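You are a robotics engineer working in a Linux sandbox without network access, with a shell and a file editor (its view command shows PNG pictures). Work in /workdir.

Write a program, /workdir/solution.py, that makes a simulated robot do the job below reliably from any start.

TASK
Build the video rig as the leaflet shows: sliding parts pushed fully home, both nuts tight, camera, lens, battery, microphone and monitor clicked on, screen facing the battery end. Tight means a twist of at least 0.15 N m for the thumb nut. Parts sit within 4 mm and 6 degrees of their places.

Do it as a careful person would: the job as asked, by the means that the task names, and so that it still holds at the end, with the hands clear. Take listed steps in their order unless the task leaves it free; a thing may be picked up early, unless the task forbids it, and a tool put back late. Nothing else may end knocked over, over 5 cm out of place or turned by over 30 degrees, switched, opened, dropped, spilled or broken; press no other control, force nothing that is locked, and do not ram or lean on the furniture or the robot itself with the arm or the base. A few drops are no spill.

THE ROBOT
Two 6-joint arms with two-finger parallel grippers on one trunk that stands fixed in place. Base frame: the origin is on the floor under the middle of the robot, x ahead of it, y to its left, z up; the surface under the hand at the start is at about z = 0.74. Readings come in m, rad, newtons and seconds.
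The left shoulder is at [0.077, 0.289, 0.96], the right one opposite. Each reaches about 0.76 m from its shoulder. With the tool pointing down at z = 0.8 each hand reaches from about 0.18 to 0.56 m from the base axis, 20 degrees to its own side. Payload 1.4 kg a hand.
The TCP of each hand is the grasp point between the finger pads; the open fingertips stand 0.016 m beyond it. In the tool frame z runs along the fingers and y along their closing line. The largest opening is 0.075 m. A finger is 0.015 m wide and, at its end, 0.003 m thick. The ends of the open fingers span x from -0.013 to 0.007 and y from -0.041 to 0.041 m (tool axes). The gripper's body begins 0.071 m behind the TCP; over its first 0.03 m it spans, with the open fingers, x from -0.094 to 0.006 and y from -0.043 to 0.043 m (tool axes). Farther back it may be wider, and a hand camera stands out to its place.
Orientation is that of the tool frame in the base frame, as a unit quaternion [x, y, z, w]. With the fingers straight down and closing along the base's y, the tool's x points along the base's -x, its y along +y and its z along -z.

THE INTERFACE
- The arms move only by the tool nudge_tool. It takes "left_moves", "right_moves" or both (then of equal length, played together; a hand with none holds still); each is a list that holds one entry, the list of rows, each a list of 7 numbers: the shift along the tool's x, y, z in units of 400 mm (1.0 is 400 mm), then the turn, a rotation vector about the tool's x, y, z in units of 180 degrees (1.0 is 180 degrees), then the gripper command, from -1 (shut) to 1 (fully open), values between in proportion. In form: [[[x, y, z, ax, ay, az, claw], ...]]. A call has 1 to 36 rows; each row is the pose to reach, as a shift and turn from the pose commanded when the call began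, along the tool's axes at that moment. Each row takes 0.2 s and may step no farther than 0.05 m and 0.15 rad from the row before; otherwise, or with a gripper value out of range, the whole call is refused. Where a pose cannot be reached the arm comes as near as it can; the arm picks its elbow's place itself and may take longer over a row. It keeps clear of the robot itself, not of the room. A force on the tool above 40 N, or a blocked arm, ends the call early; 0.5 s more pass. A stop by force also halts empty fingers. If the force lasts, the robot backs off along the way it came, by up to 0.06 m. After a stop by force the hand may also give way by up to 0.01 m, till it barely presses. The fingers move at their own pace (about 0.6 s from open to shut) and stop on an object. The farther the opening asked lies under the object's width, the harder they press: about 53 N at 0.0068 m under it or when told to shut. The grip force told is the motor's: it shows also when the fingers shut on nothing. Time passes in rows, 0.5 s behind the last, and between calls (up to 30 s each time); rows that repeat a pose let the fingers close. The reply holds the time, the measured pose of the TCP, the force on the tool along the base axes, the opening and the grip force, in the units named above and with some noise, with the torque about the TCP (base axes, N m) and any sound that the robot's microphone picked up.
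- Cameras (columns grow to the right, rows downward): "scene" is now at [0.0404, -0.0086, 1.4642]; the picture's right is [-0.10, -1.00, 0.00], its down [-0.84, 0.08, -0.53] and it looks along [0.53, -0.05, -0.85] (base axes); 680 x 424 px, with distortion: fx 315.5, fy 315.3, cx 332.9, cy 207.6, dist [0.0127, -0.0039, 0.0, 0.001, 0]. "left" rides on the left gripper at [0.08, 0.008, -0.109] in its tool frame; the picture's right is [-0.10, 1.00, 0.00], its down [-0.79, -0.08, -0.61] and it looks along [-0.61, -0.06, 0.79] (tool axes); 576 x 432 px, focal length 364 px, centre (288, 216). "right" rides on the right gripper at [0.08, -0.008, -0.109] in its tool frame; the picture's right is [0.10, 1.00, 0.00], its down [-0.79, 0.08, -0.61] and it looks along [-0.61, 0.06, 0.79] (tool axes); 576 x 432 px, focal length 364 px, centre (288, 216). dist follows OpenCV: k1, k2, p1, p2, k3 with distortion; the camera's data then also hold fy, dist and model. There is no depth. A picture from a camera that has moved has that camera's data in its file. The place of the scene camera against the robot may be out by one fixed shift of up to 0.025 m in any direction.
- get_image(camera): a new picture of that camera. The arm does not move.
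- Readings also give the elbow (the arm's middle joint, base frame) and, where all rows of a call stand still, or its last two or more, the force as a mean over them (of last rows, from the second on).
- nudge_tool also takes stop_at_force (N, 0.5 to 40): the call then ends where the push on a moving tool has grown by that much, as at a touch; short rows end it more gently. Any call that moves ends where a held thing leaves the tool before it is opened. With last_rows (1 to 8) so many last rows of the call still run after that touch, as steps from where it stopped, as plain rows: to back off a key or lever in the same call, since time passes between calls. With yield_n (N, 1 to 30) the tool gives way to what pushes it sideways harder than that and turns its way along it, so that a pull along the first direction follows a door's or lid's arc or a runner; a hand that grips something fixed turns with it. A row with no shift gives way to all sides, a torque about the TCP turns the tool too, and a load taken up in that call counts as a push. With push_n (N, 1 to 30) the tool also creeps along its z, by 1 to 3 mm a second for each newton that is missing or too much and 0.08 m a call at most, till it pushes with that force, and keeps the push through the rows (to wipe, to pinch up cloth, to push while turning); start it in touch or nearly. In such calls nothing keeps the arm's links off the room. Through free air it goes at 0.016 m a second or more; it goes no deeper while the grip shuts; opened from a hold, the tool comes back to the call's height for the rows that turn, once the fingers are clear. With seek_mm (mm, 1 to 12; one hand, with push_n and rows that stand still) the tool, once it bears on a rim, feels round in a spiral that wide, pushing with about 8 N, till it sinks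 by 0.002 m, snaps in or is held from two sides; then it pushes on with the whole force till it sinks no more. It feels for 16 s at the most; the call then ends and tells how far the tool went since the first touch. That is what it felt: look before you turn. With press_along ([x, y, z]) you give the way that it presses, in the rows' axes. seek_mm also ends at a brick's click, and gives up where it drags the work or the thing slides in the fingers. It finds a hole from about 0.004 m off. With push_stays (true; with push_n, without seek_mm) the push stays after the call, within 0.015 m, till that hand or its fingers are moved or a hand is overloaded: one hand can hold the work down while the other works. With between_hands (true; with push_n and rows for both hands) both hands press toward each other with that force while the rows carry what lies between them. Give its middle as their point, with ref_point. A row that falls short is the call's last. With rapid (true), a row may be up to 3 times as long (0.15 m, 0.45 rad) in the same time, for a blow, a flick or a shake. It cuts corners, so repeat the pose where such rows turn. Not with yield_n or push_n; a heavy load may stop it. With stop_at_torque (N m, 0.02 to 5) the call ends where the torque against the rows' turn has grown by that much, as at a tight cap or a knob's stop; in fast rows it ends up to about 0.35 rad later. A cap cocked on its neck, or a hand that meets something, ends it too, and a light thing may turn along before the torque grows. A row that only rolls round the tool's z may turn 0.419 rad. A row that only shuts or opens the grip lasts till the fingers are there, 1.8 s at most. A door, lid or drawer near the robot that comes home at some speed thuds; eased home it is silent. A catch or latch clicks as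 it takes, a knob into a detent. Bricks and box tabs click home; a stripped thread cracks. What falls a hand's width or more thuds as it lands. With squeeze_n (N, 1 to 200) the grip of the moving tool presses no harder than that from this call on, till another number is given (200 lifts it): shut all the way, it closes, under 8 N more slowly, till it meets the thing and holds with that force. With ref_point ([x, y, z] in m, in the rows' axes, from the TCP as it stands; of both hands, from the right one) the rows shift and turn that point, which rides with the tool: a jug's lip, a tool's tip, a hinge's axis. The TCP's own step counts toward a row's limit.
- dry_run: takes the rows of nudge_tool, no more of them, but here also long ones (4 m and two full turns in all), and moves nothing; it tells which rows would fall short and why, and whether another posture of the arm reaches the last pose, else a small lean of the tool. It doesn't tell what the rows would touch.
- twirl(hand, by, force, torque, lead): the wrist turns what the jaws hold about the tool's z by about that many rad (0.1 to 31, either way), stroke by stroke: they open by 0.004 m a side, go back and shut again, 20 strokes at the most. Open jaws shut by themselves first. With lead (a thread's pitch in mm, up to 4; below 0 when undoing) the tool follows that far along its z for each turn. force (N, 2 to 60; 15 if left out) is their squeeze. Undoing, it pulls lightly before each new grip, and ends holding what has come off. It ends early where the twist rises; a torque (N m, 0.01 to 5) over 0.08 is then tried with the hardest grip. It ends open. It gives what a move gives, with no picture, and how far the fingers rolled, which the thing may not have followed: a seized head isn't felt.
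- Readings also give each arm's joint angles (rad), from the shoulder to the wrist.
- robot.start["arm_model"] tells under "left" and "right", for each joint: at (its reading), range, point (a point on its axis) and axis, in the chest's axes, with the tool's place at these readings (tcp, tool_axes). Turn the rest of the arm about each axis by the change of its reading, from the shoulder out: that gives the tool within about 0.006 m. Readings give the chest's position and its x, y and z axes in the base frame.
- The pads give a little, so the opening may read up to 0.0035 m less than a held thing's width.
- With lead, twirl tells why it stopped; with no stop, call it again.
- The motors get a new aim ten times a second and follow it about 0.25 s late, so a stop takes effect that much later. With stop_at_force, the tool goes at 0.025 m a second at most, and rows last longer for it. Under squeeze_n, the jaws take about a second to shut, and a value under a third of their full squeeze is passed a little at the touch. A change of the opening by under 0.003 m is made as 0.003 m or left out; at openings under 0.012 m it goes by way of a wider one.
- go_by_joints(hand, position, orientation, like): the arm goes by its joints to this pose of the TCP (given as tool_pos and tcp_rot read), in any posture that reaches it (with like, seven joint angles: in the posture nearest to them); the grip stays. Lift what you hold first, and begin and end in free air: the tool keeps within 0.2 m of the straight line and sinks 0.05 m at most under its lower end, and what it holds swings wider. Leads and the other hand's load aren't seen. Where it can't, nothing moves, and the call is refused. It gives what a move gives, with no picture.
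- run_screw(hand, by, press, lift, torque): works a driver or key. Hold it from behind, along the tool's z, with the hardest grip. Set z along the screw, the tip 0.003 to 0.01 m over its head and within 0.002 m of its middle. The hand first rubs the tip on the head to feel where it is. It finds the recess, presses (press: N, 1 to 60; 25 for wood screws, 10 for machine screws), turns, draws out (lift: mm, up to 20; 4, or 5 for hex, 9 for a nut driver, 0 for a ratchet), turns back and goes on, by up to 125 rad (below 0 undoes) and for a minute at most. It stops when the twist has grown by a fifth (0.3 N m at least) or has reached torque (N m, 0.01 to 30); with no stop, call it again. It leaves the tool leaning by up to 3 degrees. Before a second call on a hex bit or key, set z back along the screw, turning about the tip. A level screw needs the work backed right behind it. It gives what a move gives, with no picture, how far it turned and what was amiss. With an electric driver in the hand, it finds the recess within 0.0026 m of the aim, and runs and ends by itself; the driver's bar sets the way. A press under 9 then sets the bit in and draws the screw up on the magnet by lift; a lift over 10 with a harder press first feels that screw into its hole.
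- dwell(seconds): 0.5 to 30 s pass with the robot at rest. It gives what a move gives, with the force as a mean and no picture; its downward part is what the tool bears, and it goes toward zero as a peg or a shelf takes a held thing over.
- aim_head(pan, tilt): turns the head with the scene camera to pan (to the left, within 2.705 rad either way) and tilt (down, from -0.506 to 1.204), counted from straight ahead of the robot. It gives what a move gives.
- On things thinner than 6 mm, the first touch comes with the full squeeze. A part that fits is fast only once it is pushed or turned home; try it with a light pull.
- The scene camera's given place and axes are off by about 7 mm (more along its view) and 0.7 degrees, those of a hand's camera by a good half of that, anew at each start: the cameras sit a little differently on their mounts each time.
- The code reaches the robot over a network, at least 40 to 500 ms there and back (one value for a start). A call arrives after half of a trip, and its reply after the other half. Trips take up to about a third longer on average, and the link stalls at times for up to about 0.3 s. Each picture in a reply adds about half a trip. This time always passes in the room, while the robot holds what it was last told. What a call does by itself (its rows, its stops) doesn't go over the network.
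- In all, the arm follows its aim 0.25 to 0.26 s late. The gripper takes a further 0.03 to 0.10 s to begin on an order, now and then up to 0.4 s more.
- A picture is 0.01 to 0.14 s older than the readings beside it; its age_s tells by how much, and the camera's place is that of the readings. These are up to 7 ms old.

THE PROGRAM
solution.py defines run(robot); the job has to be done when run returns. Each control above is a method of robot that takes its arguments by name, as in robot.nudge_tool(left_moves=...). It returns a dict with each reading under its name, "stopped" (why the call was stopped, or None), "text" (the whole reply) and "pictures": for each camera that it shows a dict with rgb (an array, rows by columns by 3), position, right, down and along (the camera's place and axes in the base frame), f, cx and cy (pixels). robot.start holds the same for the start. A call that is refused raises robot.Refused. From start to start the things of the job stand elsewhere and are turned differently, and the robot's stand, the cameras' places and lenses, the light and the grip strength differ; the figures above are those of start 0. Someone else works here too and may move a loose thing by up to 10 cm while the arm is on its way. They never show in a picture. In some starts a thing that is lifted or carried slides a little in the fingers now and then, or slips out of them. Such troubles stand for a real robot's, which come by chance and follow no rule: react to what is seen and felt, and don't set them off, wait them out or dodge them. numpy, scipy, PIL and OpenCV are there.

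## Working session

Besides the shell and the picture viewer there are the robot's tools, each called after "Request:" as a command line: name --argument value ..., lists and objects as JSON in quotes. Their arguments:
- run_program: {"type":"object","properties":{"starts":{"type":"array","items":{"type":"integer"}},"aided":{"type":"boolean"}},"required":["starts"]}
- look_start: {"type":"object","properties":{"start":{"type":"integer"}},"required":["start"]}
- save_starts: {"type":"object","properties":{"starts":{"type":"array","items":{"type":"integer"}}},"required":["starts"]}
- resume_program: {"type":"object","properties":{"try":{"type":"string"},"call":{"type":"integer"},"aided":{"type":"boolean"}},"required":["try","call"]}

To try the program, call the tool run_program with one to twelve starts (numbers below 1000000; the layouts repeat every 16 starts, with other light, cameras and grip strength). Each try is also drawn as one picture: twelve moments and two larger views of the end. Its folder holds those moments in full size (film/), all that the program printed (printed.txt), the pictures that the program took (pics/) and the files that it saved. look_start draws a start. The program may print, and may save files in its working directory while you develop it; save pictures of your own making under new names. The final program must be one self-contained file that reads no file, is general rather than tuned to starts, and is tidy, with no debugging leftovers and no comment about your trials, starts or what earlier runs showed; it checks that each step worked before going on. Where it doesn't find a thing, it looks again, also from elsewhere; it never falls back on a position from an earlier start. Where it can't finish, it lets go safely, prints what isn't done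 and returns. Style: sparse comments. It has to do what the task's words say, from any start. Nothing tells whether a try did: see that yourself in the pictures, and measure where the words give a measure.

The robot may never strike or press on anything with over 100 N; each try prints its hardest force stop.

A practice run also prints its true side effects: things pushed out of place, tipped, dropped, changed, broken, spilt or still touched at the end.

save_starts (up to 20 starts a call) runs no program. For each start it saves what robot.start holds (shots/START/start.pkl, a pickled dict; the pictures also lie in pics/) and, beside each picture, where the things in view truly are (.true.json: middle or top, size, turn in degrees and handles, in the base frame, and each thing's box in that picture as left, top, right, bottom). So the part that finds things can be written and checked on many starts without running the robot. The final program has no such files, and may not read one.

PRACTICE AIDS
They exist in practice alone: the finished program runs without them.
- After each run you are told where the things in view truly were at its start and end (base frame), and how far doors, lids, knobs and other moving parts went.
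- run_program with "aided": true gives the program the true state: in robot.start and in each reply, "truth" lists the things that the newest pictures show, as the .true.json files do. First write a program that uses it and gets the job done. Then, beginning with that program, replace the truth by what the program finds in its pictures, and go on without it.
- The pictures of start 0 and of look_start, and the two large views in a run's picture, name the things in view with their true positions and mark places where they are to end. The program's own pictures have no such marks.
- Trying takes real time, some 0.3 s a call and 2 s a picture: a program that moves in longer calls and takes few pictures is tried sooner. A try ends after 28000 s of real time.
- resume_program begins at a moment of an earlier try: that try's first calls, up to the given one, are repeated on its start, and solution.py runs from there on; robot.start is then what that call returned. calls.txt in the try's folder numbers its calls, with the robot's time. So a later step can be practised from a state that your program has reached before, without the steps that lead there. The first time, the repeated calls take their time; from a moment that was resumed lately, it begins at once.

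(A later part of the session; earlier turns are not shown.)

```bash
cd /workdir/dev; cat job.py; cat build.py
```

```text
from build import *

PITCH, ROLL = 0.001, 0.14


def longest_stroke(arm, M, G):
    """The longest run of tool poses, a row apart, that turn a nut at M clockwise."""
    poses = np.array([M @ pose(rz(-ROLL * k)) @ G for k in range(65)])
    room = np.minimum(np.minimum(arm.solve(poses)[1], arm.solve(shift(z=0.03) @ poses)[1] + 0.05), 0.3)
    for count, least in [(n, 0.13) for n in range(19, 5, -1)] + [(6, 0.05)]:
        runs = np.lib.stride_tricks.sliding_window_view(room, count).min(1)
        if runs.max() > least:
            return poses[runs.argmax():][:count]
    return poses[:0]


class Builder(Fitter):
    """Takes the leaflet's steps."""

    def release(self, arm, thing, step, B, opening):
        depth = min(self.depth(thing, step, B), step.depth)
        with contextlib.suppress(Trouble):
            self.push(arm, thing, step, B, depth - 0.008 * (not opening), 0)
        thing.ride(self.base, step.at(depth))
        self.let_go(arm, opening)
        arm.slide(self.away(arm, arm.tool, -arm.tool[:3, 2]), 0.01)

    @contextlib.contextmanager
    def braced(self, arm):
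        """Holds the base down with the other hand's fingertips."""
        other, brace = self.other(arm), self.brace_for(arm, arm.q, self.base.M)
        if not brace:
            yield
            return
        arm.busy, other.opening = True, 0
        try:
            self.travel(other, self.base.M @ brace.G @ shift(z=-0.05), True)
            rig = self.see_rig(other.view(), self.rig())
            B = rig.place if rig else self.base.M
            other.slide(B @ brace.G @ shift(z=-0.045))
            other.settle(shift(z=0.005) @ B @ brace.G, 0.002)
            other.lean(B @ brace.G, -4 * Z, 0.016 * Z)
            other.lean(other.tool, -23 * Z, 0.016 * Z, 6)
            dbg('  brace', twist_between(B @ brace.G, other.tool) * 1000, other.force @ B[:3, :3])
            yield
        finally:
            with contextlib.suppress(Trouble):
                arm.lean(arm.goal, 0 * Z, 0 * Z)
                if not other.parked:
                    other.lean(other.goal, 0 * Z, 0 * Z)
                    other.slide(self.away(other, other.tool, -other.tool[:3, 2]), 0.01)
                    self.park(other)
            arm.busy = False

    def click(self, arm, thing, step, B):
        """Pushes ever harder until the part clicks."""
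        with self.braced(arm) if step.way is X and not arm.clicked else contextlib.nullcontext():
            for force in range(7, step.force + 1, 3):
                self.push(arm, thing, step, B, step.depth, force, rows=2, wiggle=0.3)
                if arm.clicked:
                    break
        if arm.held and not arm.clicked:
            raise Trouble(f'the {step.name} does not click')
        thing.fast = True

    def screw(self, arm, thing, step, B, grasp):
        """Runs the nut down in strokes with a light grip, until it withstands a firm twist."""
        depth = self.depth(thing, step, self.base.M)
        stroke = longest_stroke(arm, B @ thing.offset, grasp.G)
        k = np.argmin([gap(T, arm.goal)[1] for T in stroke] or [0])
        if not len(stroke):
            raise Trouble('the nut is out of reach')
        arm.settle(stroke[k])
        try:
            for _ in range(int(70 / ROLL / len(stroke))):
                arm.follow(stroke[k::-1], True)
                arm.correct(0.002)
                arm.grip(0, squeeze_n=15)
                if abs(arm.width - grasp.width) > 0.005:
                    raise Trouble('the grip on the nut failed')
                arm.follow([*stroke[1:], stroke[-1]])
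                twist, k = arm.twist, len(stroke) - 1
                dbg('  stroke', len(stroke), round(depth * 1000, 1), round(arm.width * 1000, 1), round(twist, 2), twist_between(arm.goal, arm.tool) * 1000, arm.reply[arm.side + '_moment'])
                if twist > 0.17 or depth > step.depth + 0.001:
                    thing.fast = self.tighten(arm)
                    if thing.fast:
                        break
                arm.grip(grasp.opening)
                sink = PITCH * k * ROLL / (2 * PI)
                stroke, depth = shift(z=-sink * (depth < step.depth)) @ stroke, depth + sink
        finally:
            thing.ride(self.base, step.at(min(depth, step.depth)))
            self.let_go(arm, grasp.opening)
        arm.slide(self.away(arm, arm.tool, Z), 0.01)

    def tighten(self, arm):
        """Twists the nut firmly with the hardest grip, and tells whether it withstands that."""
        arm.grip(0, squeeze_n=200)
        for _ in range(3):
            arm.lean(arm.tool, np.r_[0, 0, 0, -0.5 * Z], 0 * Z, 3, 0.4)
            dbg('  tighten', round(arm.twist, 2), twist_between(arm.goal, arm.tool) * 1000, arm.reply[arm.side + '_moment'], round(arm.width * 1000, 1))
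        return arm.twist > 0.35

    def push_on(self, thing, step):
        """Brings a part that is on the rig the rest of its way."""
        B, options = self.base.M, []
        for arm, g in itertools.product(self.arms, ONWARD.get(step.name) or GRASPS[step.name]):
            if g.turn is None:
                continue
            G, cost = g.turn @ g.G, g.cost + thing.failed.count((arm, g))
            if step.name == 'nut':
                stroke = longest_stroke(arm, thing.M, G)
                G, cost = (inv(thing.M) @ stroke[0], cost + 40 / len(stroke)) if len(stroke) else (G, np.inf)
            T = np.array([shift(z=0.03) @ thing.M, thing.M, B @ step.place]) @ G
            qs, room = arm.solve(T)
            if room.min() > 0 and min(self.clearance(arm, q, self.bodies(thing), g.width + 0.006) for q in qs) > 0.0005:
                options.append((cost + strain(arm, T[1:]).max() + 0.1 * np.abs(qs[0] - arm.q).sum(), arm, g, G))
        cost, arm, g, G = min(options, key=lambda o: o[0], default=[np.inf] * 4)
        if not np.isfinite(cost):
            raise Trouble(f'the {step.name} is out of reach')
        dbg('push on', step.name, arm.side, g.width, round(cost, 1))
        thing.failed.append((arm, g))
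        arm.opening, G = g.opening, shift(*-0.008 * step.way * (not g.width)) @ G
        self.travel(arm, self.away(arm, thing.M @ G, -(thing.M @ G)[:3, 2]), True)
        B = self.see_fitted(arm, thing, step)
        if B is None:
            self.shortfall(thing, step)
            raise Trouble(f'the {step.name} does not show')
        if step.name == 'nut':
            self.screw(arm, thing, step, B, g)
            return arm
        arm.settle(B @ thing.offset @ G)
        arm.grip(0)
        arm.clicked = False
        thing.ride(arm, inv(arm.tool) @ B @ thing.offset if g.width else inv(g.G))
        try:
            self.drive(arm, thing, step, B, step.depth)
            self.click(arm, thing, step, B) if step.clicks else self.push(arm, thing, step, B, step.depth, step.force)
        finally:
            self.release(arm, thing, step, B, g.opening)
        return arm

    def fit(self, arm):
        """Puts the held part on the rig, as far as this grasp allows."""
        thing, step, arm.clicked = arm.held, self.step, False
        B, safe = self.bring(arm, step), min(0.5 * step.held, 0.03) - 0.002
        try:
            B = self.enter(arm, step, B)
            if step.name != 'nut' and self.drive(arm, thing, step, B, step.held) < safe:
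                raise Trouble(f'the {step.name} jams')
            if step.clicks:
                self.click(arm, thing, step, B)
            elif step.held == step.depth:
                self.push(arm, thing, step, B, step.depth, step.force)
        except Trouble:
            depth = max(self.depth(thing, step, B), 0)
            if not arm.clicked and self.push(arm, thing, step, B, -0.012, -2, rows=int(depth / 0.003) + 6) < safe:
                raise
            # What withstands that pull in its place is fast, though no click was heard.
            thing.fast = arm.clicked or step.clicks and depth > step.depth - 0.002
        self.release(arm, thing, step, B, arm.grasp.opening)

    def shortfall(self, thing, step, arm=None):
        """How far a part on the rig is from home, seen by this hand or else from a better place."""
        for attempt in range(3):
            if self.see_fitted(arm if arm and not attempt else self.overlook(thing, step), thing, step) is not None:
                return step.depth - self.depth(thing, step, self.base.M)
        if not self.see_rig(self.overlook(thing, step).view(), self.rig(step)):
            raise Missing(self.base)
        self.done.pop(step, None)
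        self.lay(thing, thing.M)
        thing.fast = False
        raise Missing(thing)

    def advance(self):
        """Does what comes next for the present step, and tells whether the step is done then."""
        step, things = self.step, self.all(self.step.name)
        thing = next((t for t in things if t.carrier is self.base and t not in self.done.values()), None)
        if thing:
            arm = self.push_on(thing, step)
        else:
            keep_out = outline(lanes(self.site, STEPS[STEPS.index(step):]))
            leg = min((self.plan(t, step, keep_out) for t in things if t.lying), key=lambda leg: leg.cost)
            arm, thing = leg.arm, leg.thing
            if not arm:
                thing.astray = True
                raise Trouble(f'there is no way to take the {thing.name}')
            self.carry_out(leg, self.fit)
            if leg.place is not None or step.held < step.depth:
                return False
        if self.shortfall(thing, step, arm) > 0.0025 and self.shortfall(thing, step) > 0.003:
            raise Trouble(f'the {step.name} is not home')
        if (step.clicks or step.name == 'nut') and not thing.fast:
            raise Trouble(f'the {step.name} is not fast')
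        thing.ride(self.base, step.place)
        self.done[step] = thing
        return True

    def review(self):
        """Looks whether a sliding part has come back out, and takes its step again if so."""
        for step, thing in list(self.done.items()):
            if step.way is X and not step.clicks:
                if all(self.shortfall(thing, step) > 0.002 for _ in range(2)):
                    del self.done[step]
                    break
                thing.ride(self.base, step.place)
        return True

    def persist(self, action):
        """Repeats an action until it tells that it is done, and gets out of troubles on the way."""
        troubles, caught = 0, False
        for _ in range(50):
            try:
                for arm in self.arms:
                    if caught and not arm.parked:
                        self.set_free(arm)
                caught = False
                for thing in self.things:
                    if thing.astray:
                        self.search(thing)
                if action():
                    return
            except (Trouble, self.robot.Refused) as trouble:
                dbg('TROUBLE', trouble)
                troubles, caught = troubles + 1, True
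                if troubles > 7 or isinstance(trouble, Hopeless):
                    raise
        raise Trouble('it takes too many tries')

    def withdraw(self):
        """Lets go of whatever is held, low over the table, and takes the hands clear."""
        for arm in self.arms:
            for action in (self.set_free, self.lower, self.park):
                with contextlib.suppress(Trouble, self.robot.Refused):
                    if not arm.parked:
                        action(arm)

    def lower(self, arm):
        if arm.held:
            low = np.vstack([skin_balls(arm.held.model, arm.held.M), arm.balls(arm.q)])
            with contextlib.suppress(Trouble):
                arm.slide(shift(z=-min(table_distance(low), body_distance(low, self.bodies(arm.held), 0.3))) @ arm.tool)
            self.lay(arm.held, arm.held.M)
            self.let_go(arm, arm.grasp.opening)
            arm.slide(self.away(arm, arm.tool, Z))

    def build(self):
        self.survey()
        dbg(self.mark('survey'))
        self.carry_on()

    def carry_on(self):
        if not self.done:
            self.rate_sites()
            self.persist(self.make_room)
        dbg(self.mark('room'))
        reviews = 0
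        while len(self.done) < len(STEPS):
            self.step = next(step for step in STEPS if step not in self.done)
            again = any(step in self.done for step in STEPS[STEPS.index(self.step):])
            self.persist(self.advance)
            if (again or self.step.name in ('focus', 'filter', 'monitor')) and reviews < 10:
                self.persist(self.review)
                reviews += 1
            dbg(self.mark(self.step.name))


def run(robot):
    builder = Builder(robot)
    try:
        builder.build()
    except (Trouble, robot.Refused) as trouble:
        print(f'Stopped: {trouble}. Not done:', ', '.join(step.name for step in STEPS if step not in builder.done))
    builder.withdraw()
from ground import *

# Shifts of the aim across the way, and how wide the part is stirred there.
PECKS = np.array([(0, 0, 4), (0, 0, 8), (0, 4, 8), (0, -4, 8), (0, 0, 8), (4, 0, 8), (-4, 0, 8)]) / 1000


def vagueness(view, model, M, others, point):
    """The variances of a model's pose at a point that a view like this would leave."""
    e, info, A = Edges(view, model, M, others, 2, 300), np.linalg.inv(spread(0.003, 0.02)), adjoint(shift(*-point))
    if e.n >= 8:
        J = e.offsets(M)[1] / np.sqrt(1 + 0.4 * np.bincount(e.group)[e.group, None])
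        info += J.T @ J
    return np.diag(A @ np.linalg.inv(info) @ A.T)


class Fitter(Preparer):
    """Looks at the rig, and gets a held part into its seat there."""

    def rig(self, *without):
        return rig_model(tuple(step for step in STEPS if step in self.done and step not in without))

    def beside_rig(self, view):
        return self.bodies(*(t for t in self.things if self.base in (t, t.carrier)), view=view)

    def vantage(self, arm, step, T):
        """A tool pose near T from which the rig shows well past the hand and its load."""
        thing = arm.held
        held, load, found = [(thing.model, inv(arm.mount) @ thing.offset)], skin_balls(thing.model, thing.offset), []
        for move in itertools.product((-0.12, -0.06, 0, 0.06, 0.12), (-0.1, -0.05, 0, 0.05, 0.1), (0.01, 0.05)):
            q, room = arm.solve(shift(*move) @ T)
            if room > 0.02 and self.clearance(arm, q, self.bodies(thing), load=load) > 0.012:
                variances = vagueness(arm.glance, self.rig(), inv(arm.at(q) @ arm.mount) @ self.base.M, held, step.mouth)
                found.append((variances @ [1, 1, 1, 0.01, 0.01, 0.01] + 5e-5 * np.dot(move, move), move))
        return shift(*min(found, default=(0, 0.01 * Z))[1]) @ T

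    def overlook(self, thing, step):
        """Takes an empty hand to where it sees well how deep a part sits on the rig."""
        B, point, found = self.base.M, apply(thing.offset, thing.model.centre), []
        for arm in self.arms:
            poses = [pose(rexp(RNG.normal(size=3) * 0.25) @ rz(RNG.uniform(-PI, PI)) @ DOWN, thing.centre)
                     @ shift(*RNG.uniform((-0.07, -0.08, -0.2), (0.07, 0.08, -0.07))) for _ in range(150)]
            qs, room = arm.solve(poses)
            for q in qs[room > 0.06][:30]:
                if self.clearance(arm, q, self.bodies(), FULL) > 0.022:
                    M = inv(arm.at(q) @ arm.mount) @ B
                    rig, part = (self.rig(step), M), (thing.model, M @ thing.offset)
                    variances = vagueness(arm.bare, *rig, [part], point) + vagueness(arm.bare, *part, [rig], thing.model.centre)
                    found.append((variances[:3] @ np.abs(step.way) * (1 + 0.5 * arm.parked), arm, q))
        if not found:
            raise Trouble(f'no hand can look at the {step.name}')
        _, arm, q = min(found, key=lambda f: f[0])
        dbg('  overlook', arm.side, round(np.sqrt(_) * 1000, 2), len(found))
        arm.opening = 0
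        self.travel(arm, arm.at(q), True)
        return arm

    def see_rig(self, view, model, parts=()):
        """The rig's match in this view, or None. The parts are on the rig, but not in its model."""
        M = inv(view.pose) @ self.base.M
        others, matches = [(t.model, M @ t.offset) for t in parts] + self.beside_rig(view), []
        for slide, spin in ((0.003, 0.025), (0.012, 0.1)):
            matches.append(Match(view, model, M, doubt(view, model, M, slide, spin), others))
            if matches[-1].score > 0.45:
                break
        match = max(matches, key=lambda m: m.score - 0.08 * matches.index(m))
        dbg('  rig', f'{match.score:.2f} {match.colours:.2f}', match.n, twist_between(M, match.M) * 1000, len(matches)); parts or shot(view, [(model, match.M)] + others)
        if match.score < 0.28 or match.colours < 0.5:
            return None
        if np.trace(match.cov[3:, 3:]) < 0.015 ** 2:
            self.lay(self.base, match.place)
            self.base.carrier.add(match)
            adjust(self.arms, self.spots)
            self.site = self.base.M
        return match

    def see_host(self, view, step, B):
        """The rig's pose as the part that takes the new one shows it, given that it is close to B."""
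        host, rest = (rig_model(tuple(s for s in self.done if (s.name == step.host) == k), (step.host == 'base') == k)
                      for k in (True, False))
        M, A = inv(view.pose) @ B, adjoint(shift(*step.mouth))
        others = [(rest, M)] * bool(rest) + self.beside_rig(view)
        fit = Fit(view, host, M, A @ spread(0.001, 0.004) @ A.T, others)
        dbg('  host', f'{fit.score:.2f}', fit.n, twist_between(M @ shift(*step.mouth), fit.M @ shift(*step.mouth)) * 1000); shot(view, [(host, fit.M)] + others)
        return view.pose @ fit.M

    def see_fitted(self, arm, thing, step):
        """Measures how deep a part sits on the rig. Returns the rig's pose as this hand sees it, or None."""
        view, model = arm.view(), self.rig(step)
        rig = self.see_rig(view, model, [thing])
        M = rig.M if rig else inv(view.pose) @ self.base.M
        A, way = adjoint(inv(thing.offset)), np.r_[step.way, 0, 0, 0] * (0.01 if step.depth > 0.03 else 0.005)
        cov = A @ (rig.cov if rig else doubt(view, model, M, 0.003, 0.02)) @ A.T + spread(0.0007, 0.008) + np.outer(way, way)
        part = Match(view, thing.model, M @ thing.offset, cov, [(model, M)] + self.beside_rig(view))
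        twist = twist_between(M @ thing.offset, part.M)
        depth = self.depth(thing, step, self.base.M) + np.linalg.norm(way) * way @ np.linalg.solve(cov, twist)
        dbg('  fitted', step.name, f'{part.score:.2f} {part.colours:.2f} {part.shown:.2f} depth {depth * 1000:.1f} of {step.depth * 1000}', twist * 1000); shot(view, [(model, M), (thing.model, part.M)])
        if part.score * part.colours < 0.25:
            return None
        thing.ride(self.base, step.at(min(depth, step.depth + 0.002)))
        return part.place @ inv(thing.offset)

    def depth(self, thing, step, B):
        """How far the part's leading point is past the mouth of its seat."""
        return (apply(inv(B) @ thing.M, step.lead) - step.mouth) @ step.way

    def poise(self, arm, step, B, aside=np.zeros(3), within=0.0007):
        offset = arm.held.offset
        arm.settle(B @ shift(*aside) @ step.at(-0.005) @ inv(offset), within, apply(offset, step.lead))

    def push(self, arm, thing, step, B, depth, force, aside=np.zeros(3), rows=4, wiggle=0.5, stir=0.0):
        """Aims the part at a depth with a force on top, stirs it so wide, and tells how deep it is then."""
        M, lead = B @ shift(*aside) @ step.at(depth) @ shift(*step.lead), thing.offset @ shift(*step.lead)
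        axes, poses = np.array([Y, np.cross(step.way, Y), step.way]), []
        for k, p in enumerate(spiral(stir)):
            rock = np.linalg.norm(p) * np.array([2.5 * np.sin(1.7 * k), 2.5 * np.cos(1.7 * k), 5 * np.sin(1.25 * k)])
            poses.append(M @ pose(rexp(rock @ axes), p @ axes) @ inv(lead))
        arm.lean(M @ inv(lead), force * B[:3, :3] @ step.way, lead[:3, 3], rows, wiggle, poses)
        dbg('  push', round(depth * 1000, 1), force, (apply(inv(B) @ thing.M, step.lead) - step.mouth) * 1000, rlog((inv(B) @ thing.M)[:3, :3]) * 1000, arm.force @ B[:3, :3])
        return self.depth(thing, step, B) - FLEX * force

    def peck(self, arm, step, B, aside, stir):
        """Brings the part up to the mouth of its seat, pushes lightly, and tells how deep it gets."""
        arm.slide(B @ shift(*aside) @ step.at(0.002) @ inv(arm.held.offset), shake=True)
        if stir:
            depth = np.clip(self.depth(arm.held, step, B), 0, 0.002)
            self.push(arm, arm.held, step, B, depth, 2.3, aside, 3, stir=stir)
        return self.push(arm, arm.held, step, B, 0.005, 3, aside, 6)

    def threads(self, arm, step, B):
        """Gives the nut a first turn, and tells whether it withstands a light pull then."""
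        thing, B = arm.held, B @ shift(*(apply(inv(B) @ arm.held.M, step.lead) - step.mouth) * [1, 1, 0])
        arm.slide(B @ step.at(0.005) @ step.twist @ inv(thing.offset), 0.028)
        thing.offset = thing.offset @ inv(step.twist)
        before = self.push(arm, thing, step, B, 0.002, 1)
        if before - self.push(arm, thing, step, B, before - 0.002, -3) < 0.003:
            return True
        thing.offset = thing.offset @ step.twist
        arm.slide(B @ step.at(-0.005) @ inv(thing.offset), 0.028)
        return False

    def enter(self, arm, step, anchor):
        thing = arm.held
        sight = unit(step.mouth - (step.at(0) @ inv(thing.offset) @ arm.mount)[:3, 3])
        hand = placed(step.at(0) @ inv(thing.offset), hand_shape(arm.side, round(1000 * arm.width)))
        side = max(pm(unit(np.cross(step.way, sight))),
                   key=lambda s: body_distance(hand, [(self.rig(), shift(*-0.007 * s))]))
        rim = (X * np.sign(side[0] + 1e-9) if step.name == 'filter' else side) * 0.007
        for attempt, (u, v, stir) in enumerate(PECKS):
            if attempt % 4 == 0:
                self.poise(arm, step, anchor, rim, 0.002)
                view = arm.view()
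                self.check_hold(arm, view)
                B = self.see_host(view, step, anchor)
                # A touch on the rim tells how far the picture misjudges the distance.
                likely, error = 3 * sight * (sight @ step.way) + step.way, self.peck(arm, step, B, rim, 0)
                B = B @ shift(*likely * np.clip(error, -0.004, 0.003) / (likely @ step.way))
                B = B @ shift(*step.way * min(error + 0.004, 0))
                self.push(arm, thing, step, B, -0.005, 0, rim, 3, 0)
            aside = u * side + v * np.cross(step.way, side)
            self.poise(arm, step, B, aside)
            depth = self.peck(arm, step, B, aside, stir)
            if 0.0008 < depth < step.caught:
                depth = self.push(arm, thing, step, B, 0.005, 6, rows=2, stir=0.004)
            if depth > step.caught and (step.name != 'nut' or self.threads(arm, step, B)):
                return B
            self.push(arm, thing, step, B, -0.005, 0, aside, 3, 0)
        raise Trouble(f'the {step.name} does not go on')

    def drive(self, arm, thing, step, B, depth):
        """Slides the part on to this depth, harder and with some rocking where it lags. Tells how deep it gets."""
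        reached, force, stuck = self.depth(thing, step, B), 2, False
        while reached < depth - 0.002 and force <= min(step.force, 12):
            aim, before = min(reached + 0.02, depth), reached
            reached = self.push(arm, thing, step, B, aim, force, rows=int((aim - reached) / 0.003) + 2,
                                stir=0.003 * (stuck and reached < depth - 0.005))
            stuck = reached < before + 0.003
            force += 2 * (stuck or reached < aim - 0.008)
        return reached

    def bring(self, arm, step):
        thing = arm.held
        thing.offset, arm.seat, arm.origin = (M @ inv(arm.grasp.turn) for M in (thing.offset, arm.seat, arm.origin))
        self.travel(arm, self.vantage(arm, step, self.base.M @ step.at(-0.012) @ inv(thing.offset)), True)
        view = arm.view()
        self.check_hold(arm, view)
        rig = self.see_rig(view, self.rig())
        if not rig:
            raise Missing(self.base)
        hand = placed(step.at(step.held) @ inv(thing.offset), hand_shape(arm.side, round(1000 * arm.width)))
        if body_distance(hand, [(self.rig(), np.eye(4))]) < -0.0015:
            raise Trouble(f'the {step.name} has slid in the fingers')
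        B = self.see_host(view, step, rig.place)
        self.travel(arm, B @ step.at(-0.012) @ inv(thing.offset))
        return B
```

```bash
cd /workdir/dev; cat grasps.py plan.py
```

```text
from motion import *


class Grasp:
    """A tool pose in a part's frame. Those that put the part on the rig have its turn there."""

    def __init__(self, G, width, cost=0.0, spare=18, turn=None, entry=None):
        self.G, self.width, self.cost, self.turn = G, width / 1000, cost, turn
        self.opening = min((width + spare) / 1000, FULL)
        # A skewed grasp begins at another pose, and the fingers swing the part into line.
        self.skewed, self.entry = entry is not None, G if entry is None else entry
        # The dearest grasps are too weak to lift the part, and only tow it over the table.
        self.tows = cost > 5


def tool_at(tip, closing, approach):
    """The tool pose with the middle between its fingertips at this point, given in mm."""
    R = np.column_stack([np.cross(closing, approach), closing, approach])
    return pose(R, (np.array(tip) - R @ (-1.5, 0, 16)) / 1000)


def fan(points, closing, width, angles, reach=0, cost=0.0, spare=18, around=None, skew=0):
    """Grasps from many sides of the closing line, with the fingertips so far past each point."""
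    grasps, around = [], (-Z if abs(closing[2]) < 0.99 else -X) if around is None else around
    for point, angle, sign in itertools.product(points, np.radians(angles), (1, -1)):
        approach = rexp(closing * angle) @ around
        G = tool_at(point + reach * approach, sign * closing, approach)
        for lean in np.radians(np.unique(pm(skew))):
            R = rexp(np.cross(closing, approach) * lean)
            entry = tool_at(point + reach * R @ approach, sign * R @ closing, R @ approach) if skew else None
            grasps.append(Grasp(G, width, cost, spare, entry=entry))
    return grasps


def final(tip, closing, width, cameras, turns=(np.eye(3),), cost=0.0, spare=14, tilts=(0,)):
    """Grasps from above with the hand's camera on one of these sides, for each turn that leaves the part the same."""
    return [Grasp(pose(turn.T) @ tool_at(tip, closing * np.sign(np.cross(closing, -Z) @ camera),
                                         rexp(closing * np.radians(tilt)) @ -Z),
                  width, cost + abs(tilt) / 80, spare, pose(turn))
            for camera in cameras for turn in turns for tilt in tilts]


def rolled(points, width, rolls, angles, reach, cost, spare=14):
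    """Grasps from around a cylinder that lies along x."""
    return [g for a in np.radians(rolls) for g in fan(points, rx(a) @ Y, width, angles, reach, cost, spare, rx(a) @ -Z)]


ROUND, STEEP, TILTS = np.arange(0, 360, 15), np.arange(-45, 46, 7.5), (0, -12, 12, -24, 24)
BOTH, TWELVE = (np.eye(3), rz(PI)), [rz(k * PI / 6) for k in range(12)]
GRASPS = {
    'rod': final((25, 0, -5.5), Y, 15, [-X], BOTH) + fan([(0, 0, -5)], Y, 15, STEEP, spare=14)
    + rolled([(-76, 0, 0), (76, 0, 0)], 15, (-30, -15, 0, 15, 30), (0,), 8, 1.5),
    'lens': final((-46, 0, -11), Y, 48.4, [-X]) + final((-32, 0, -11), Y, 48.4, [X], cost=0.2)
    + final((-46, 0, -6), Y, 48.4, [-X], [rx(a) for a in (-0.45, -0.25, 0.25, 0.45)], 0.6)
    + fan([(-35, 0, 0)], Y, 48.4, ROUND, 11) + rolled([(-35, 0, 0)], 48.4, (-21, -14, 14, 21), (0,), 6, 0.6, 11)
    + rolled([(11, 0, 0)], 21.5, STEEP[::2], (0,), 9, 3),
    'focus': final((0, 0, -8), X, 24.8, [Y, -Y], tilts=TILTS[:3])
    + fan([(0, -8, -8), (0, 18, -8)], X, 24.8, STEEP, cost=0.1)
    + fan([(0, 0, 3), (0, 22, 3)], X, 24.8, STEEP[::2], 3, 2.0, 24, skew=14),
    'matte': final((-4, 0, 83), X, 40, [Y, -Y], tilts=TILTS)
    + fan([(-4, 0, 66), (-4, -22, 72), (-4, 22, 72)], X, 40, STEEP)
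    + fan([(-4, 0, 88)], X, 40, STEEP[::2], 16, 2.0, 35, skew=14)
    + fan([(-4, 0, 90)], X, 40, STEEP[::2], 16, 3.0, 35, skew=28),
    'filter': final((0, 0, 83), X, 7.2, [Y, -Y], BOTH, tilts=range(-60, 61, 12)) + fan([(0, 0, 83)], X, 7.2, STEEP)
    + [g for s in (1, -1) for g in fan([(1.6 * s, 0, 87)], Y, 32, STEEP, cost=0.5, around=s * X)],
    'plate': final((0, 0, 2), Y, 44, [X, -X], tilts=TILTS)
    + fan([(0, 0, 2.5), (-20, 0, 2.5), (20, 0, 2.5)], Y, 44, STEEP, cost=0.1)
    + fan([(68, 0, 10.5)], X, 12, STEEP, cost=1.5) + fan([(-68, 0, 10.5)], X, 20, STEEP, cost=1.5),
    'battery': final((0, 0, 30), Y, 56, [X, -X], BOTH, tilts=TILTS) + final((0, 0, 35), X, 32, [Y, -Y], BOTH, 0.4)
    + final((4, 0, 42), Y, 56, [X], BOTH, 0.3)
    + fan([(0, 0, 30), (0, 0, 40)], Y, 56, ROUND, 12) + fan([(0, 0, 30)], X, 32, ROUND, 8)
    + fan([(0, 0, 30)], Z, 60, ROUND, 10, 0.2),
    'camera': final((0, 0, 35), Y, 58, [X, -X], spare=17) + fan([(0, 0, 38)], Y, 58, ROUND, 6)
    + fan([(0, 0, 35), (-8, 0, 35), (8, 0, 35)], Z, 70, ROUND, 2, 1.0)
    + fan([(-25, 0, 83), (25, 0, 83)], X, 5.7, ROUND, 7, 6),
    'mic': final((0, 0, 2), Y, 30, [X, -X], tilts=TILTS) + fan([(0, 0, 7)], X, 30, ROUND, 8, 0.2)
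    + rolled([(26, 0, 36.3)], 19.8, ROUND, (-30, 0, 30), 5, 0.33)
    + rolled([(26, 0, 36.3)], 19.8, ROUND, (-30, 0, 30), 9, 0.2)
    + rolled([(-42, 0, 36.3)], 28.8, ROUND, (-34, 0, 34), 9, 1.5),
    'monitor': final((0, 0, 42), X, 16, [Y, -Y], tilts=TILTS) + fan([(0, 0, 41)], X, 16, ROUND, 2)
    + fan([(-6, 0, 5), (8, 0, 2)], Y, 30, ROUND, cost=0.3)
    + fan([(-3, -16, 41), (-3, 16, 41), (-3, -25, 41), (-3, 25, 41)], Z, 54, STEEP * 1.5, cost=0.3, spare=16),
    'nut': [g for R in TWELVE for g in final((0, 0, 5), R @ Y, 22, [R @ X], TWELVE)]
    + [g for R in TWELVE[:6] for g in fan([(0, 0, 10)], R @ Y, 22, ROUND, 6)]
    + [g for R in TWELVE[:6] for g in fan([(0, 0, 12)], R @ Y, 22, (-68, -53, 53, 68), 5, 0.5)],
}


def pokes(tip, approaches, cost=0.0):
    """Poses of the shut fingers with their tips at a point, from these directions and with any roll."""
    return [Grasp(tool_at(tip, rexp(a * roll) @ unit(np.cross(a, X)), a), 0, cost + 2 * (1 + a[2]), 0, np.eye(4))
            for a in approaches for roll in np.arange(4) * PI / 2]


# Grasps with which a part that is on the rig is brought the rest of its way, where not those that put it on.
ONWARD = {'rod': final((-5, 0, -5.5), Y, 15, [-X, X], spare=12) + final((-50, 0, -5.5), Y, 15, [-X, X], cost=0.3, spare=12)
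          + pokes((-103, 0, -7), [ry(-a) @ -Z for a in (0.1, 0.25, 0.4)], 0.5)[1::2],
          'focus': pokes((-15.5, 0, 2), [ry(-a) @ -Z for a in (0.17, 0.3)])[1::2]
          + final((-21.7, 0, -2), Y, 0, [X], cost=0.3, spare=0) + pokes((-15.5, 19, 9), [rx(-0.5) @ -Z], 2)[1::2],
          'nut': final((0, 0, 5), Y, 22, [X], spare=18)}
TONGUE = final((43, 0, 47), X, 10.6, [Y, -Y], spare=24, tilts=TILTS)
BRACES = [g for a, out in itertools.product((0.8, 0.5, 0.2), (0.8, 0, 1.5)) for s in (1, -1)
          for g in pokes((73, 54 * s, 13.5), [rz(s * out) @ ry(a) @ -Z])]


@functools.cache
def usable(name, side):
    """The grasps in which the hand can come in and shut without touching the part elsewhere."""
    own = [(MODELS[name], np.eye(4))]

    def fits(g):
        shut, wide = (hand_shape(side, round(1000 * w)) for w in (g.width + 0.003, g.opening))
        poses = [(g.entry @ shift(z=-back), wide) for back in (0, 0.012, 0.03)] + [(g.G, shut)]
        return all(body_distance(placed(M, balls), own) > 0.0004 for M, balls in poses)

    return [g for g in GRASPS[name] if fits(g)]


class Step:
    """A part's place on the rig, the way it goes there, how far, its leading point and what takes it. In mm."""

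    def __init__(self, name, place, way, depth, lead, host, force, held=None):
        self.name, self.place, self.way, self.depth = name, shift(*np.array(place) / 1000), way, depth / 1000
        self.lead, self.host, self.force, self.held = np.array(lead) / 1000, host, force, (held or depth) / 1000
        self.caught, self.twist = (0.0003, pose(rz(-1.2))) if name == 'nut' else (0.004, np.eye(4))
        self.solids, self.clicks, self.mouth = at(SHAPES[name], *place), force > 20, apply(self.at(0), self.lead)

    def at(self, depth):
        return shift(*self.way * (depth - self.depth)) @ self.place


STEPS = [Step('rod', (-112.5, 30, 31.1), X, 65, (100, 0, 0), 'base', 11, 42),
         Step('rod', (-112.5, -30, 31.1), X, 65, (100, 0, 0), 'base', 11, 42),
         Step('focus', (-89.9, 0, 31.1), X, 135, (12.4, 0, 0), 'rod', 12, 115),
         Step('camera', (-32.5, 0, 47), -Z, 6.5, (0, 0, 0), 'base', 37),
         Step('lens', (-78.7, 0, 87), X, 8.8, (10, 0, 0), 'camera', 37),
         Step('matte', (-168.3, 0, 30.3), X, 60.2, (16, 0, 0), 'rod', 12),
         Step('battery', (43, 0, 46.7), -Z, 11.3, (0, 0, 0), 'base', 37),
         Step('filter', (-160.2, 0, 46.7), -Z, 79.5, (0, 0, 0), 'matte', 8),
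         Step('plate', (-32.5, 0, 117.1), -Z, 17.5, (0, 0, 0), 'camera', 10),
         Step('nut', (-57.5, 0, 125.8), -Z, 8.8, (0, 0, 0), 'camera', 4, 2),
         Step('nut', (-7.5, 0, 125.8), -Z, 8.8, (0, 0, 0), 'camera', 4, 2),
         Step('mic', (-100.5, 0, 125.8), -Z, 8.8, (0, 0, 0), 'plate', 37),
         Step('monitor', (35.5, 0, 125.8), -Z, 8.8, (0, 0, 0), 'plate', 37)]


@functools.cache
def rig_model(steps, base=True):
    """The parts of these steps in their places, as one model."""
    solids = SHAPES['base'] * base + [solid for step in steps for solid in step.solids]
    return Model(solids) if solids else None
import collections
from scipy.spatial import cKDTree
from grasps import *

# The stances in which parts are put down, where not only upright.
STEADY = {'camera': [0, 1, 2, 3, 4], 'monitor': [0, 1, 2, 3], 'battery': [0, 1, 2, 3, 4], 'mic': [0, 1, 2],
          'nut': [0, 2]}
LIFT = 0.035
Leg = collections.namedtuple('Leg', 'cost thing arm grasp place', defaults=[None] * 3)


def outline(bodies):
    """Points that cover the bodies as seen from above."""
    points = np.vstack([apply(M, model.skin)[:, :2] for model, M in bodies] + [np.full((1, 2), 9)])
    return np.unique(np.round(points / 0.006), axis=0) * 0.006


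def built(B, steps=STEPS):
    return [(MODELS['base'], B)] + [(MODELS[s.name], B @ s.place) for s in steps]


def lanes(B, steps=STEPS):
    """The rig with the room that its sliding parts need."""
    return built(B) + [(MODELS[s.name], B @ s.at(depth)) for s in steps if s.way is X
                       for depth in np.arange(-0.015, s.depth, 0.02)]


def strain(arm, poses):
    """A cost for tool poses that grows toward the end of the arm's reach."""
    room = arm.solve(poses)[1]
    return np.where(room > 0.03, 6 * np.maximum(0.15 - room, 0), np.inf)


def fitting_cost(arm, B, step, grasps):
    """What it costs to put the part on with each grasp, for one or many poses of the base."""
    cost = np.full(B.shape[:-2] + (len(grasps),), np.inf)
    for k, g in enumerate(grasps):
        if g.turn is not None:
            poses = [shift(z=0.008) @ step.at(-0.015), step.place @ step.twist]
            cost[..., k] = strain(arm, B[..., None, :, :] @ (np.array(poses) @ g.turn @ g.G)).max(-1)
    return cost


class Planner(Mover):
    """Chooses grasps, and places where a part is put down to be gripped anew."""

    def placements(self, thing, keep_out):
        """Poses in which the part could be put down, with what they cost."""
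        found, cradled = [], thing.name in ('rod', 'filter')
        if cradled:
            rest = self.all(thing.name + ' rest')[0]
            slots = [rest.M @ shift(*np.array(place) / 1000) for _, place in CRADLED[rest.name]]
            found = [(M @ pose(R), 0.5) for M in slots for R in BOTH
                     if body_distance(skin_balls(thing.model, M), self.bodies(thing, rest)) > 0.005]
        taken = cKDTree(np.vstack([outline(self.bodies(thing)), keep_out]))
        grid = np.stack(np.meshgrid(np.arange(0.22, 0.56, 0.015), np.arange(-0.56, 0.6, 0.015)), -1).reshape(-1, 2)
        free = np.minimum(taken.query(grid)[0], self.margin(grid) - 0.01)
        reach = np.hypot(grid[:, 0] - 0.06, np.abs(grid[:, 1]) - 0.3)
        shared = np.hypot(grid[:, 0] - 0.06, np.abs(grid[:, 1]) + 0.3) < 0.48
        worth = np.minimum(free - thing.model.radius, 0.05) - 0.5 * np.maximum(np.abs(reach - 0.34) - 0.09, 0)
        worth, spots = np.where(free > 0.035, worth + 0.02 * shared, -1), []
        while len(spots) < 14 and worth.max() > -0.1:
            spots.append(grid[np.argmax(worth + 0.1 * shared * (len(spots) > 10))])
            worth[np.linalg.norm(grid - spots[-1], axis=1) < 0.06] = -1
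        for k, yaw in itertools.product(STEADY.get(thing.name, [0]), np.arange(16) * PI / 8):
            S = STANCES[thing.name][k]
            shape = thin(outline([(thing.model, pose(rz(yaw)) @ S)])[:-1], 60)
            points = np.reshape(spots, (-1, 1, 2)) + shape
            room = np.minimum(taken.query(points)[0], self.margin(points)).min(1, initial=1)
            found += [(on_table(*p, yaw) @ S, 2 * cradled + 8 * max(0.05 - r, 0))
                      for p, r in zip(spots, room) if r > 0.018]
        return found

    def towings(self, thing):
        """Poses to which the part could be drawn over the table."""
        found = []
        for R in TWELVE * thing.portable:
            for distance in (0.02, 0.04, 0.06, 0.08):
                M = shift(*distance * R[0]) @ thing.M
                balls = skin_balls(thing.model, M)
                if body_distance(balls, self.bodies(thing)) < 0.01:
                    break
                found += [(M, 1 - 10 * distance)] * int(self.margin(balls[:, :2]).min() > 0.01)
        return found

    def touched(self, balls, thing):
        return [t for t in self.things if t is not thing and body_distance(balls, [(t.model, t.M)]) < (
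            -0.0005 if t.name == thing.name + ' rest' else 0.004)]

    def in_the_way(self, arm, thing, T, opening, rig=()):
        """The things that keep the open hand from this pose, or None if the arm or the rig to come does."""
        poses = np.array([T, T @ shift(z=-0.02), T @ shift(z=-0.045), shift(z=LIFT) @ T])
        qs, room = arm.solve(poses)
        if room.min() < 0 or min(self.clearance(arm, q, [], opening, table=False) for q in qs) < 0.002:
            return None
        eye, balls = (poses[2] @ arm.mount)[:3, 3], np.vstack([arm.balls(q, opening) for q in qs])
        if SLAB.cast(eye, apply(T, [(0, 0, 0.01)]) - 0.005 * X - eye)[0][0] < 1 or body_distance(balls, rig) < 0.015:
            return None
        return self.touched(balls, thing)

    def in_the_lane(self, arm, thing, step, grasp):
        """The things that keep the hand from putting the part on, or None if the arm or the rig does."""
        poses = self.site @ np.array([step.at(depth) for depth in np.linspace(step.held, -0.015, 5)])
        qs, rig = arm.solve(poses @ grasp.turn @ grasp.G)[0], built(self.site, STEPS[:STEPS.index(step)])
        if min(self.clearance(arm, q, rig, grasp.width + more) for q in qs[::4] for more in (-0.004, 0.006)) < 0.0005:
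            return None
        if step.name == 'lens' and not self.brace_for(arm, qs[0], self.site):
            return None
        if step is not self.step:
            return []
        balls = np.vstack([arm.balls(q, grasp.opening) for q in qs] + [skin_balls(thing.model, M) for M in poses])
        return [t for t in self.touched(balls, thing) if t.loose]

    def brace_for(self, arm, q, B):
        """A tool pose in which the other arm can hold the base down while this one pushes from these joint angles."""
        other, rig = self.other(arm), built(B, STEPS[:5])
        poses = B @ np.array([g.G for g in BRACES])
        costs = np.maximum(strain(other, poses), strain(other, poses @ shift(z=-0.05))) + [g.cost for g in BRACES]
        # The robot keeps the commanded poses apart, and these lie far beyond the soft arms.
        pushing = np.vstack([arm.balls(q + arm.yield_to(q, force * B[:3, 0], 0 * Z), 0.06) for force in (0, 20, 40)])
        best, least = None, np.inf
        for k in np.argsort(costs):
            if costs[k] >= least:
                break
            joints = other.solve(shift(z=0.005) @ poses[k])[0]
            balls, pressing = (other.balls(joints + other.yield_to(joints, -force * Z, 0.016 * Z), 0.001) for force in (0, 25))
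            room = min(min(arm_distance(b, pushing), stand_distance(b) + 0.01) for b in (balls, pressing))
            free = min(body_distance(balls, rig + [(t.model, t.M) for t in self.things if t.loose and arm.held]),
                       table_distance(balls) - 0.008, leaflet_distance(balls, self.leaflet) - 0.015)
            if room > 0.012 and free > 0.002 and costs[k] + 30 * max(0.05 - room, 0) < least:
                best, least = BRACES[k], costs[k] + 30 * max(0.05 - room, 0)
        return best

    def plan(self, thing, step, keep_out, waiting=()):
        """The first leg of a part's cheapest way onto the rig. If other things wait for it, it is only put aside."""
        options = [(arm, g) for arm in self.arms for g in usable(thing.name, arm.side)]
        tows = np.array([g.tows for _, g in options])
        nearby = [(thing.M, np.inf)] + (self.towings(thing) if tows.any() else [])
        places, putting = (np.array(a) for a in zip(*nearby, *self.placements(thing, keep_out)))
        gripping, fitting = [], []
        for arm in self.arms:
            grasps = usable(thing.name, arm.side)
            T, cost = places[:, None] @ np.array([g.G for g in grasps]), np.array([g.cost for g in grasps])
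            T[0] = thing.M @ np.array([g.entry for g in grasps])
            low = np.zeros(T.shape[:2])
            for k, g in enumerate(grasps):
                balls = hand_shape(arm.side, round(1000 * g.opening))
                rows, index = np.unique(T[:, k, 2].round(5), axis=0, return_inverse=True)
                low[:, k] = ((rows[:, :3] @ balls[:, :3].T - balls[:, 3] * 1.4).min(1) + rows[:, 3])[index]
            ok = (low > TABLE + 0.0012) & (T[..., 2, 2] < -0.2)
            c = np.full(ok.shape, np.inf)
            c[ok] = np.maximum(strain(arm, T[ok]), strain(arm, shift(z=LIFT) @ T[ok])) + 0.8 * (1 + T[ok][:, 2, 2])
            gripping.append(c + cost / 2)
            fitting.append(fitting_cost(arm, self.site, step, grasps) + cost / 2)
        gripping, fitting = np.hstack(gripping), np.hstack(fitting)
        gripping[0] += [1.5 * thing.failed.count((arm.side, g.G.tobytes())) for arm, g in options]
        square = np.array([np.inf if g.skewed or g.tows else 0 for _, g in options])
        putting = np.where((np.arange(len(places)) < len(nearby))[:, None] == tows, 1 + putting[:, None], np.inf)
        checked, rig = {}, built(self.site, STEPS[:STEPS.index(step)]) * (step is not self.step)
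        while True:
            to_go, legs = fitting, []
            for _ in range(4):
                onward = gripping + square + to_go
                through = gripping + putting + onward.min(1)[:, None]
                legs.append((through.min(0), through.argmin(0), onward.argmin(1)))
                to_go = np.minimum(fitting, legs[-1][0])
            total = gripping[0] + (legs[-1][0] if waiting else to_go)
            k = total.argmin()
            if not np.isfinite(total[k]):
                return Leg(np.inf, thing)
            path = [(0, k)]
            for cost, place, pick in legs[::-1]:
                if cost[k] < fitting[k] or waiting and len(path) == 1:
                    path += [(place[k], k), (place[k], pick[place[k]])]
                    k = path[-1][1]
            for p, k in [leg for leg in path + [(-1, k)] if leg not in checked]:
                arm, g = options[k]
                if p < 0:
                    found = self.in_the_lane(arm, thing, step, g)
                else:
                    found = self.in_the_way(arm, thing, places[p] @ (g.G if p else g.entry), g.opening,
                                            rig if p or not waiting else ())
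                checked[p, k] = found
                if found != []:
                    loose = found and p <= 0 and all(t.portable and t not in waiting for t in found)
                    (fitting if p < 0 else gripping[p])[k] += 4 * len(found) if loose else np.inf
                    break
            else:
                self.path = [(p, *options[k], places[p]) for p, k in path]
                (arm, g), found = options[path[0][1]], checked[path[0]] or checked[-1, path[-1][1]]
                if not found:
                    return Leg(total.min(), thing, arm, g, places[path[1][0]] if len(path) > 1 else None)
                hand = placed(thing.M @ g.entry, hand_shape(arm.side, round(1000 * g.opening)))[:, :2]
                leg = self.put_aside(found[0], np.vstack([keep_out, hand]), (*waiting, thing))
                if leg.arm:
                    return leg._replace(cost=total.min())
                if checked[path[0]]:
                    gripping[path[0]] = np.inf
                else:
                    fitting[path[-1][1]] = np.inf

    def step_for(self, thing):
        return next(s for s in STEPS if s.name == thing.name and s not in self.done)

    def put_aside(self, thing, keep_out, waiting):
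        return self.plan(thing, self.step_for(thing), np.vstack([keep_out, outline([(thing.model, thing.M)])]), waiting)
```

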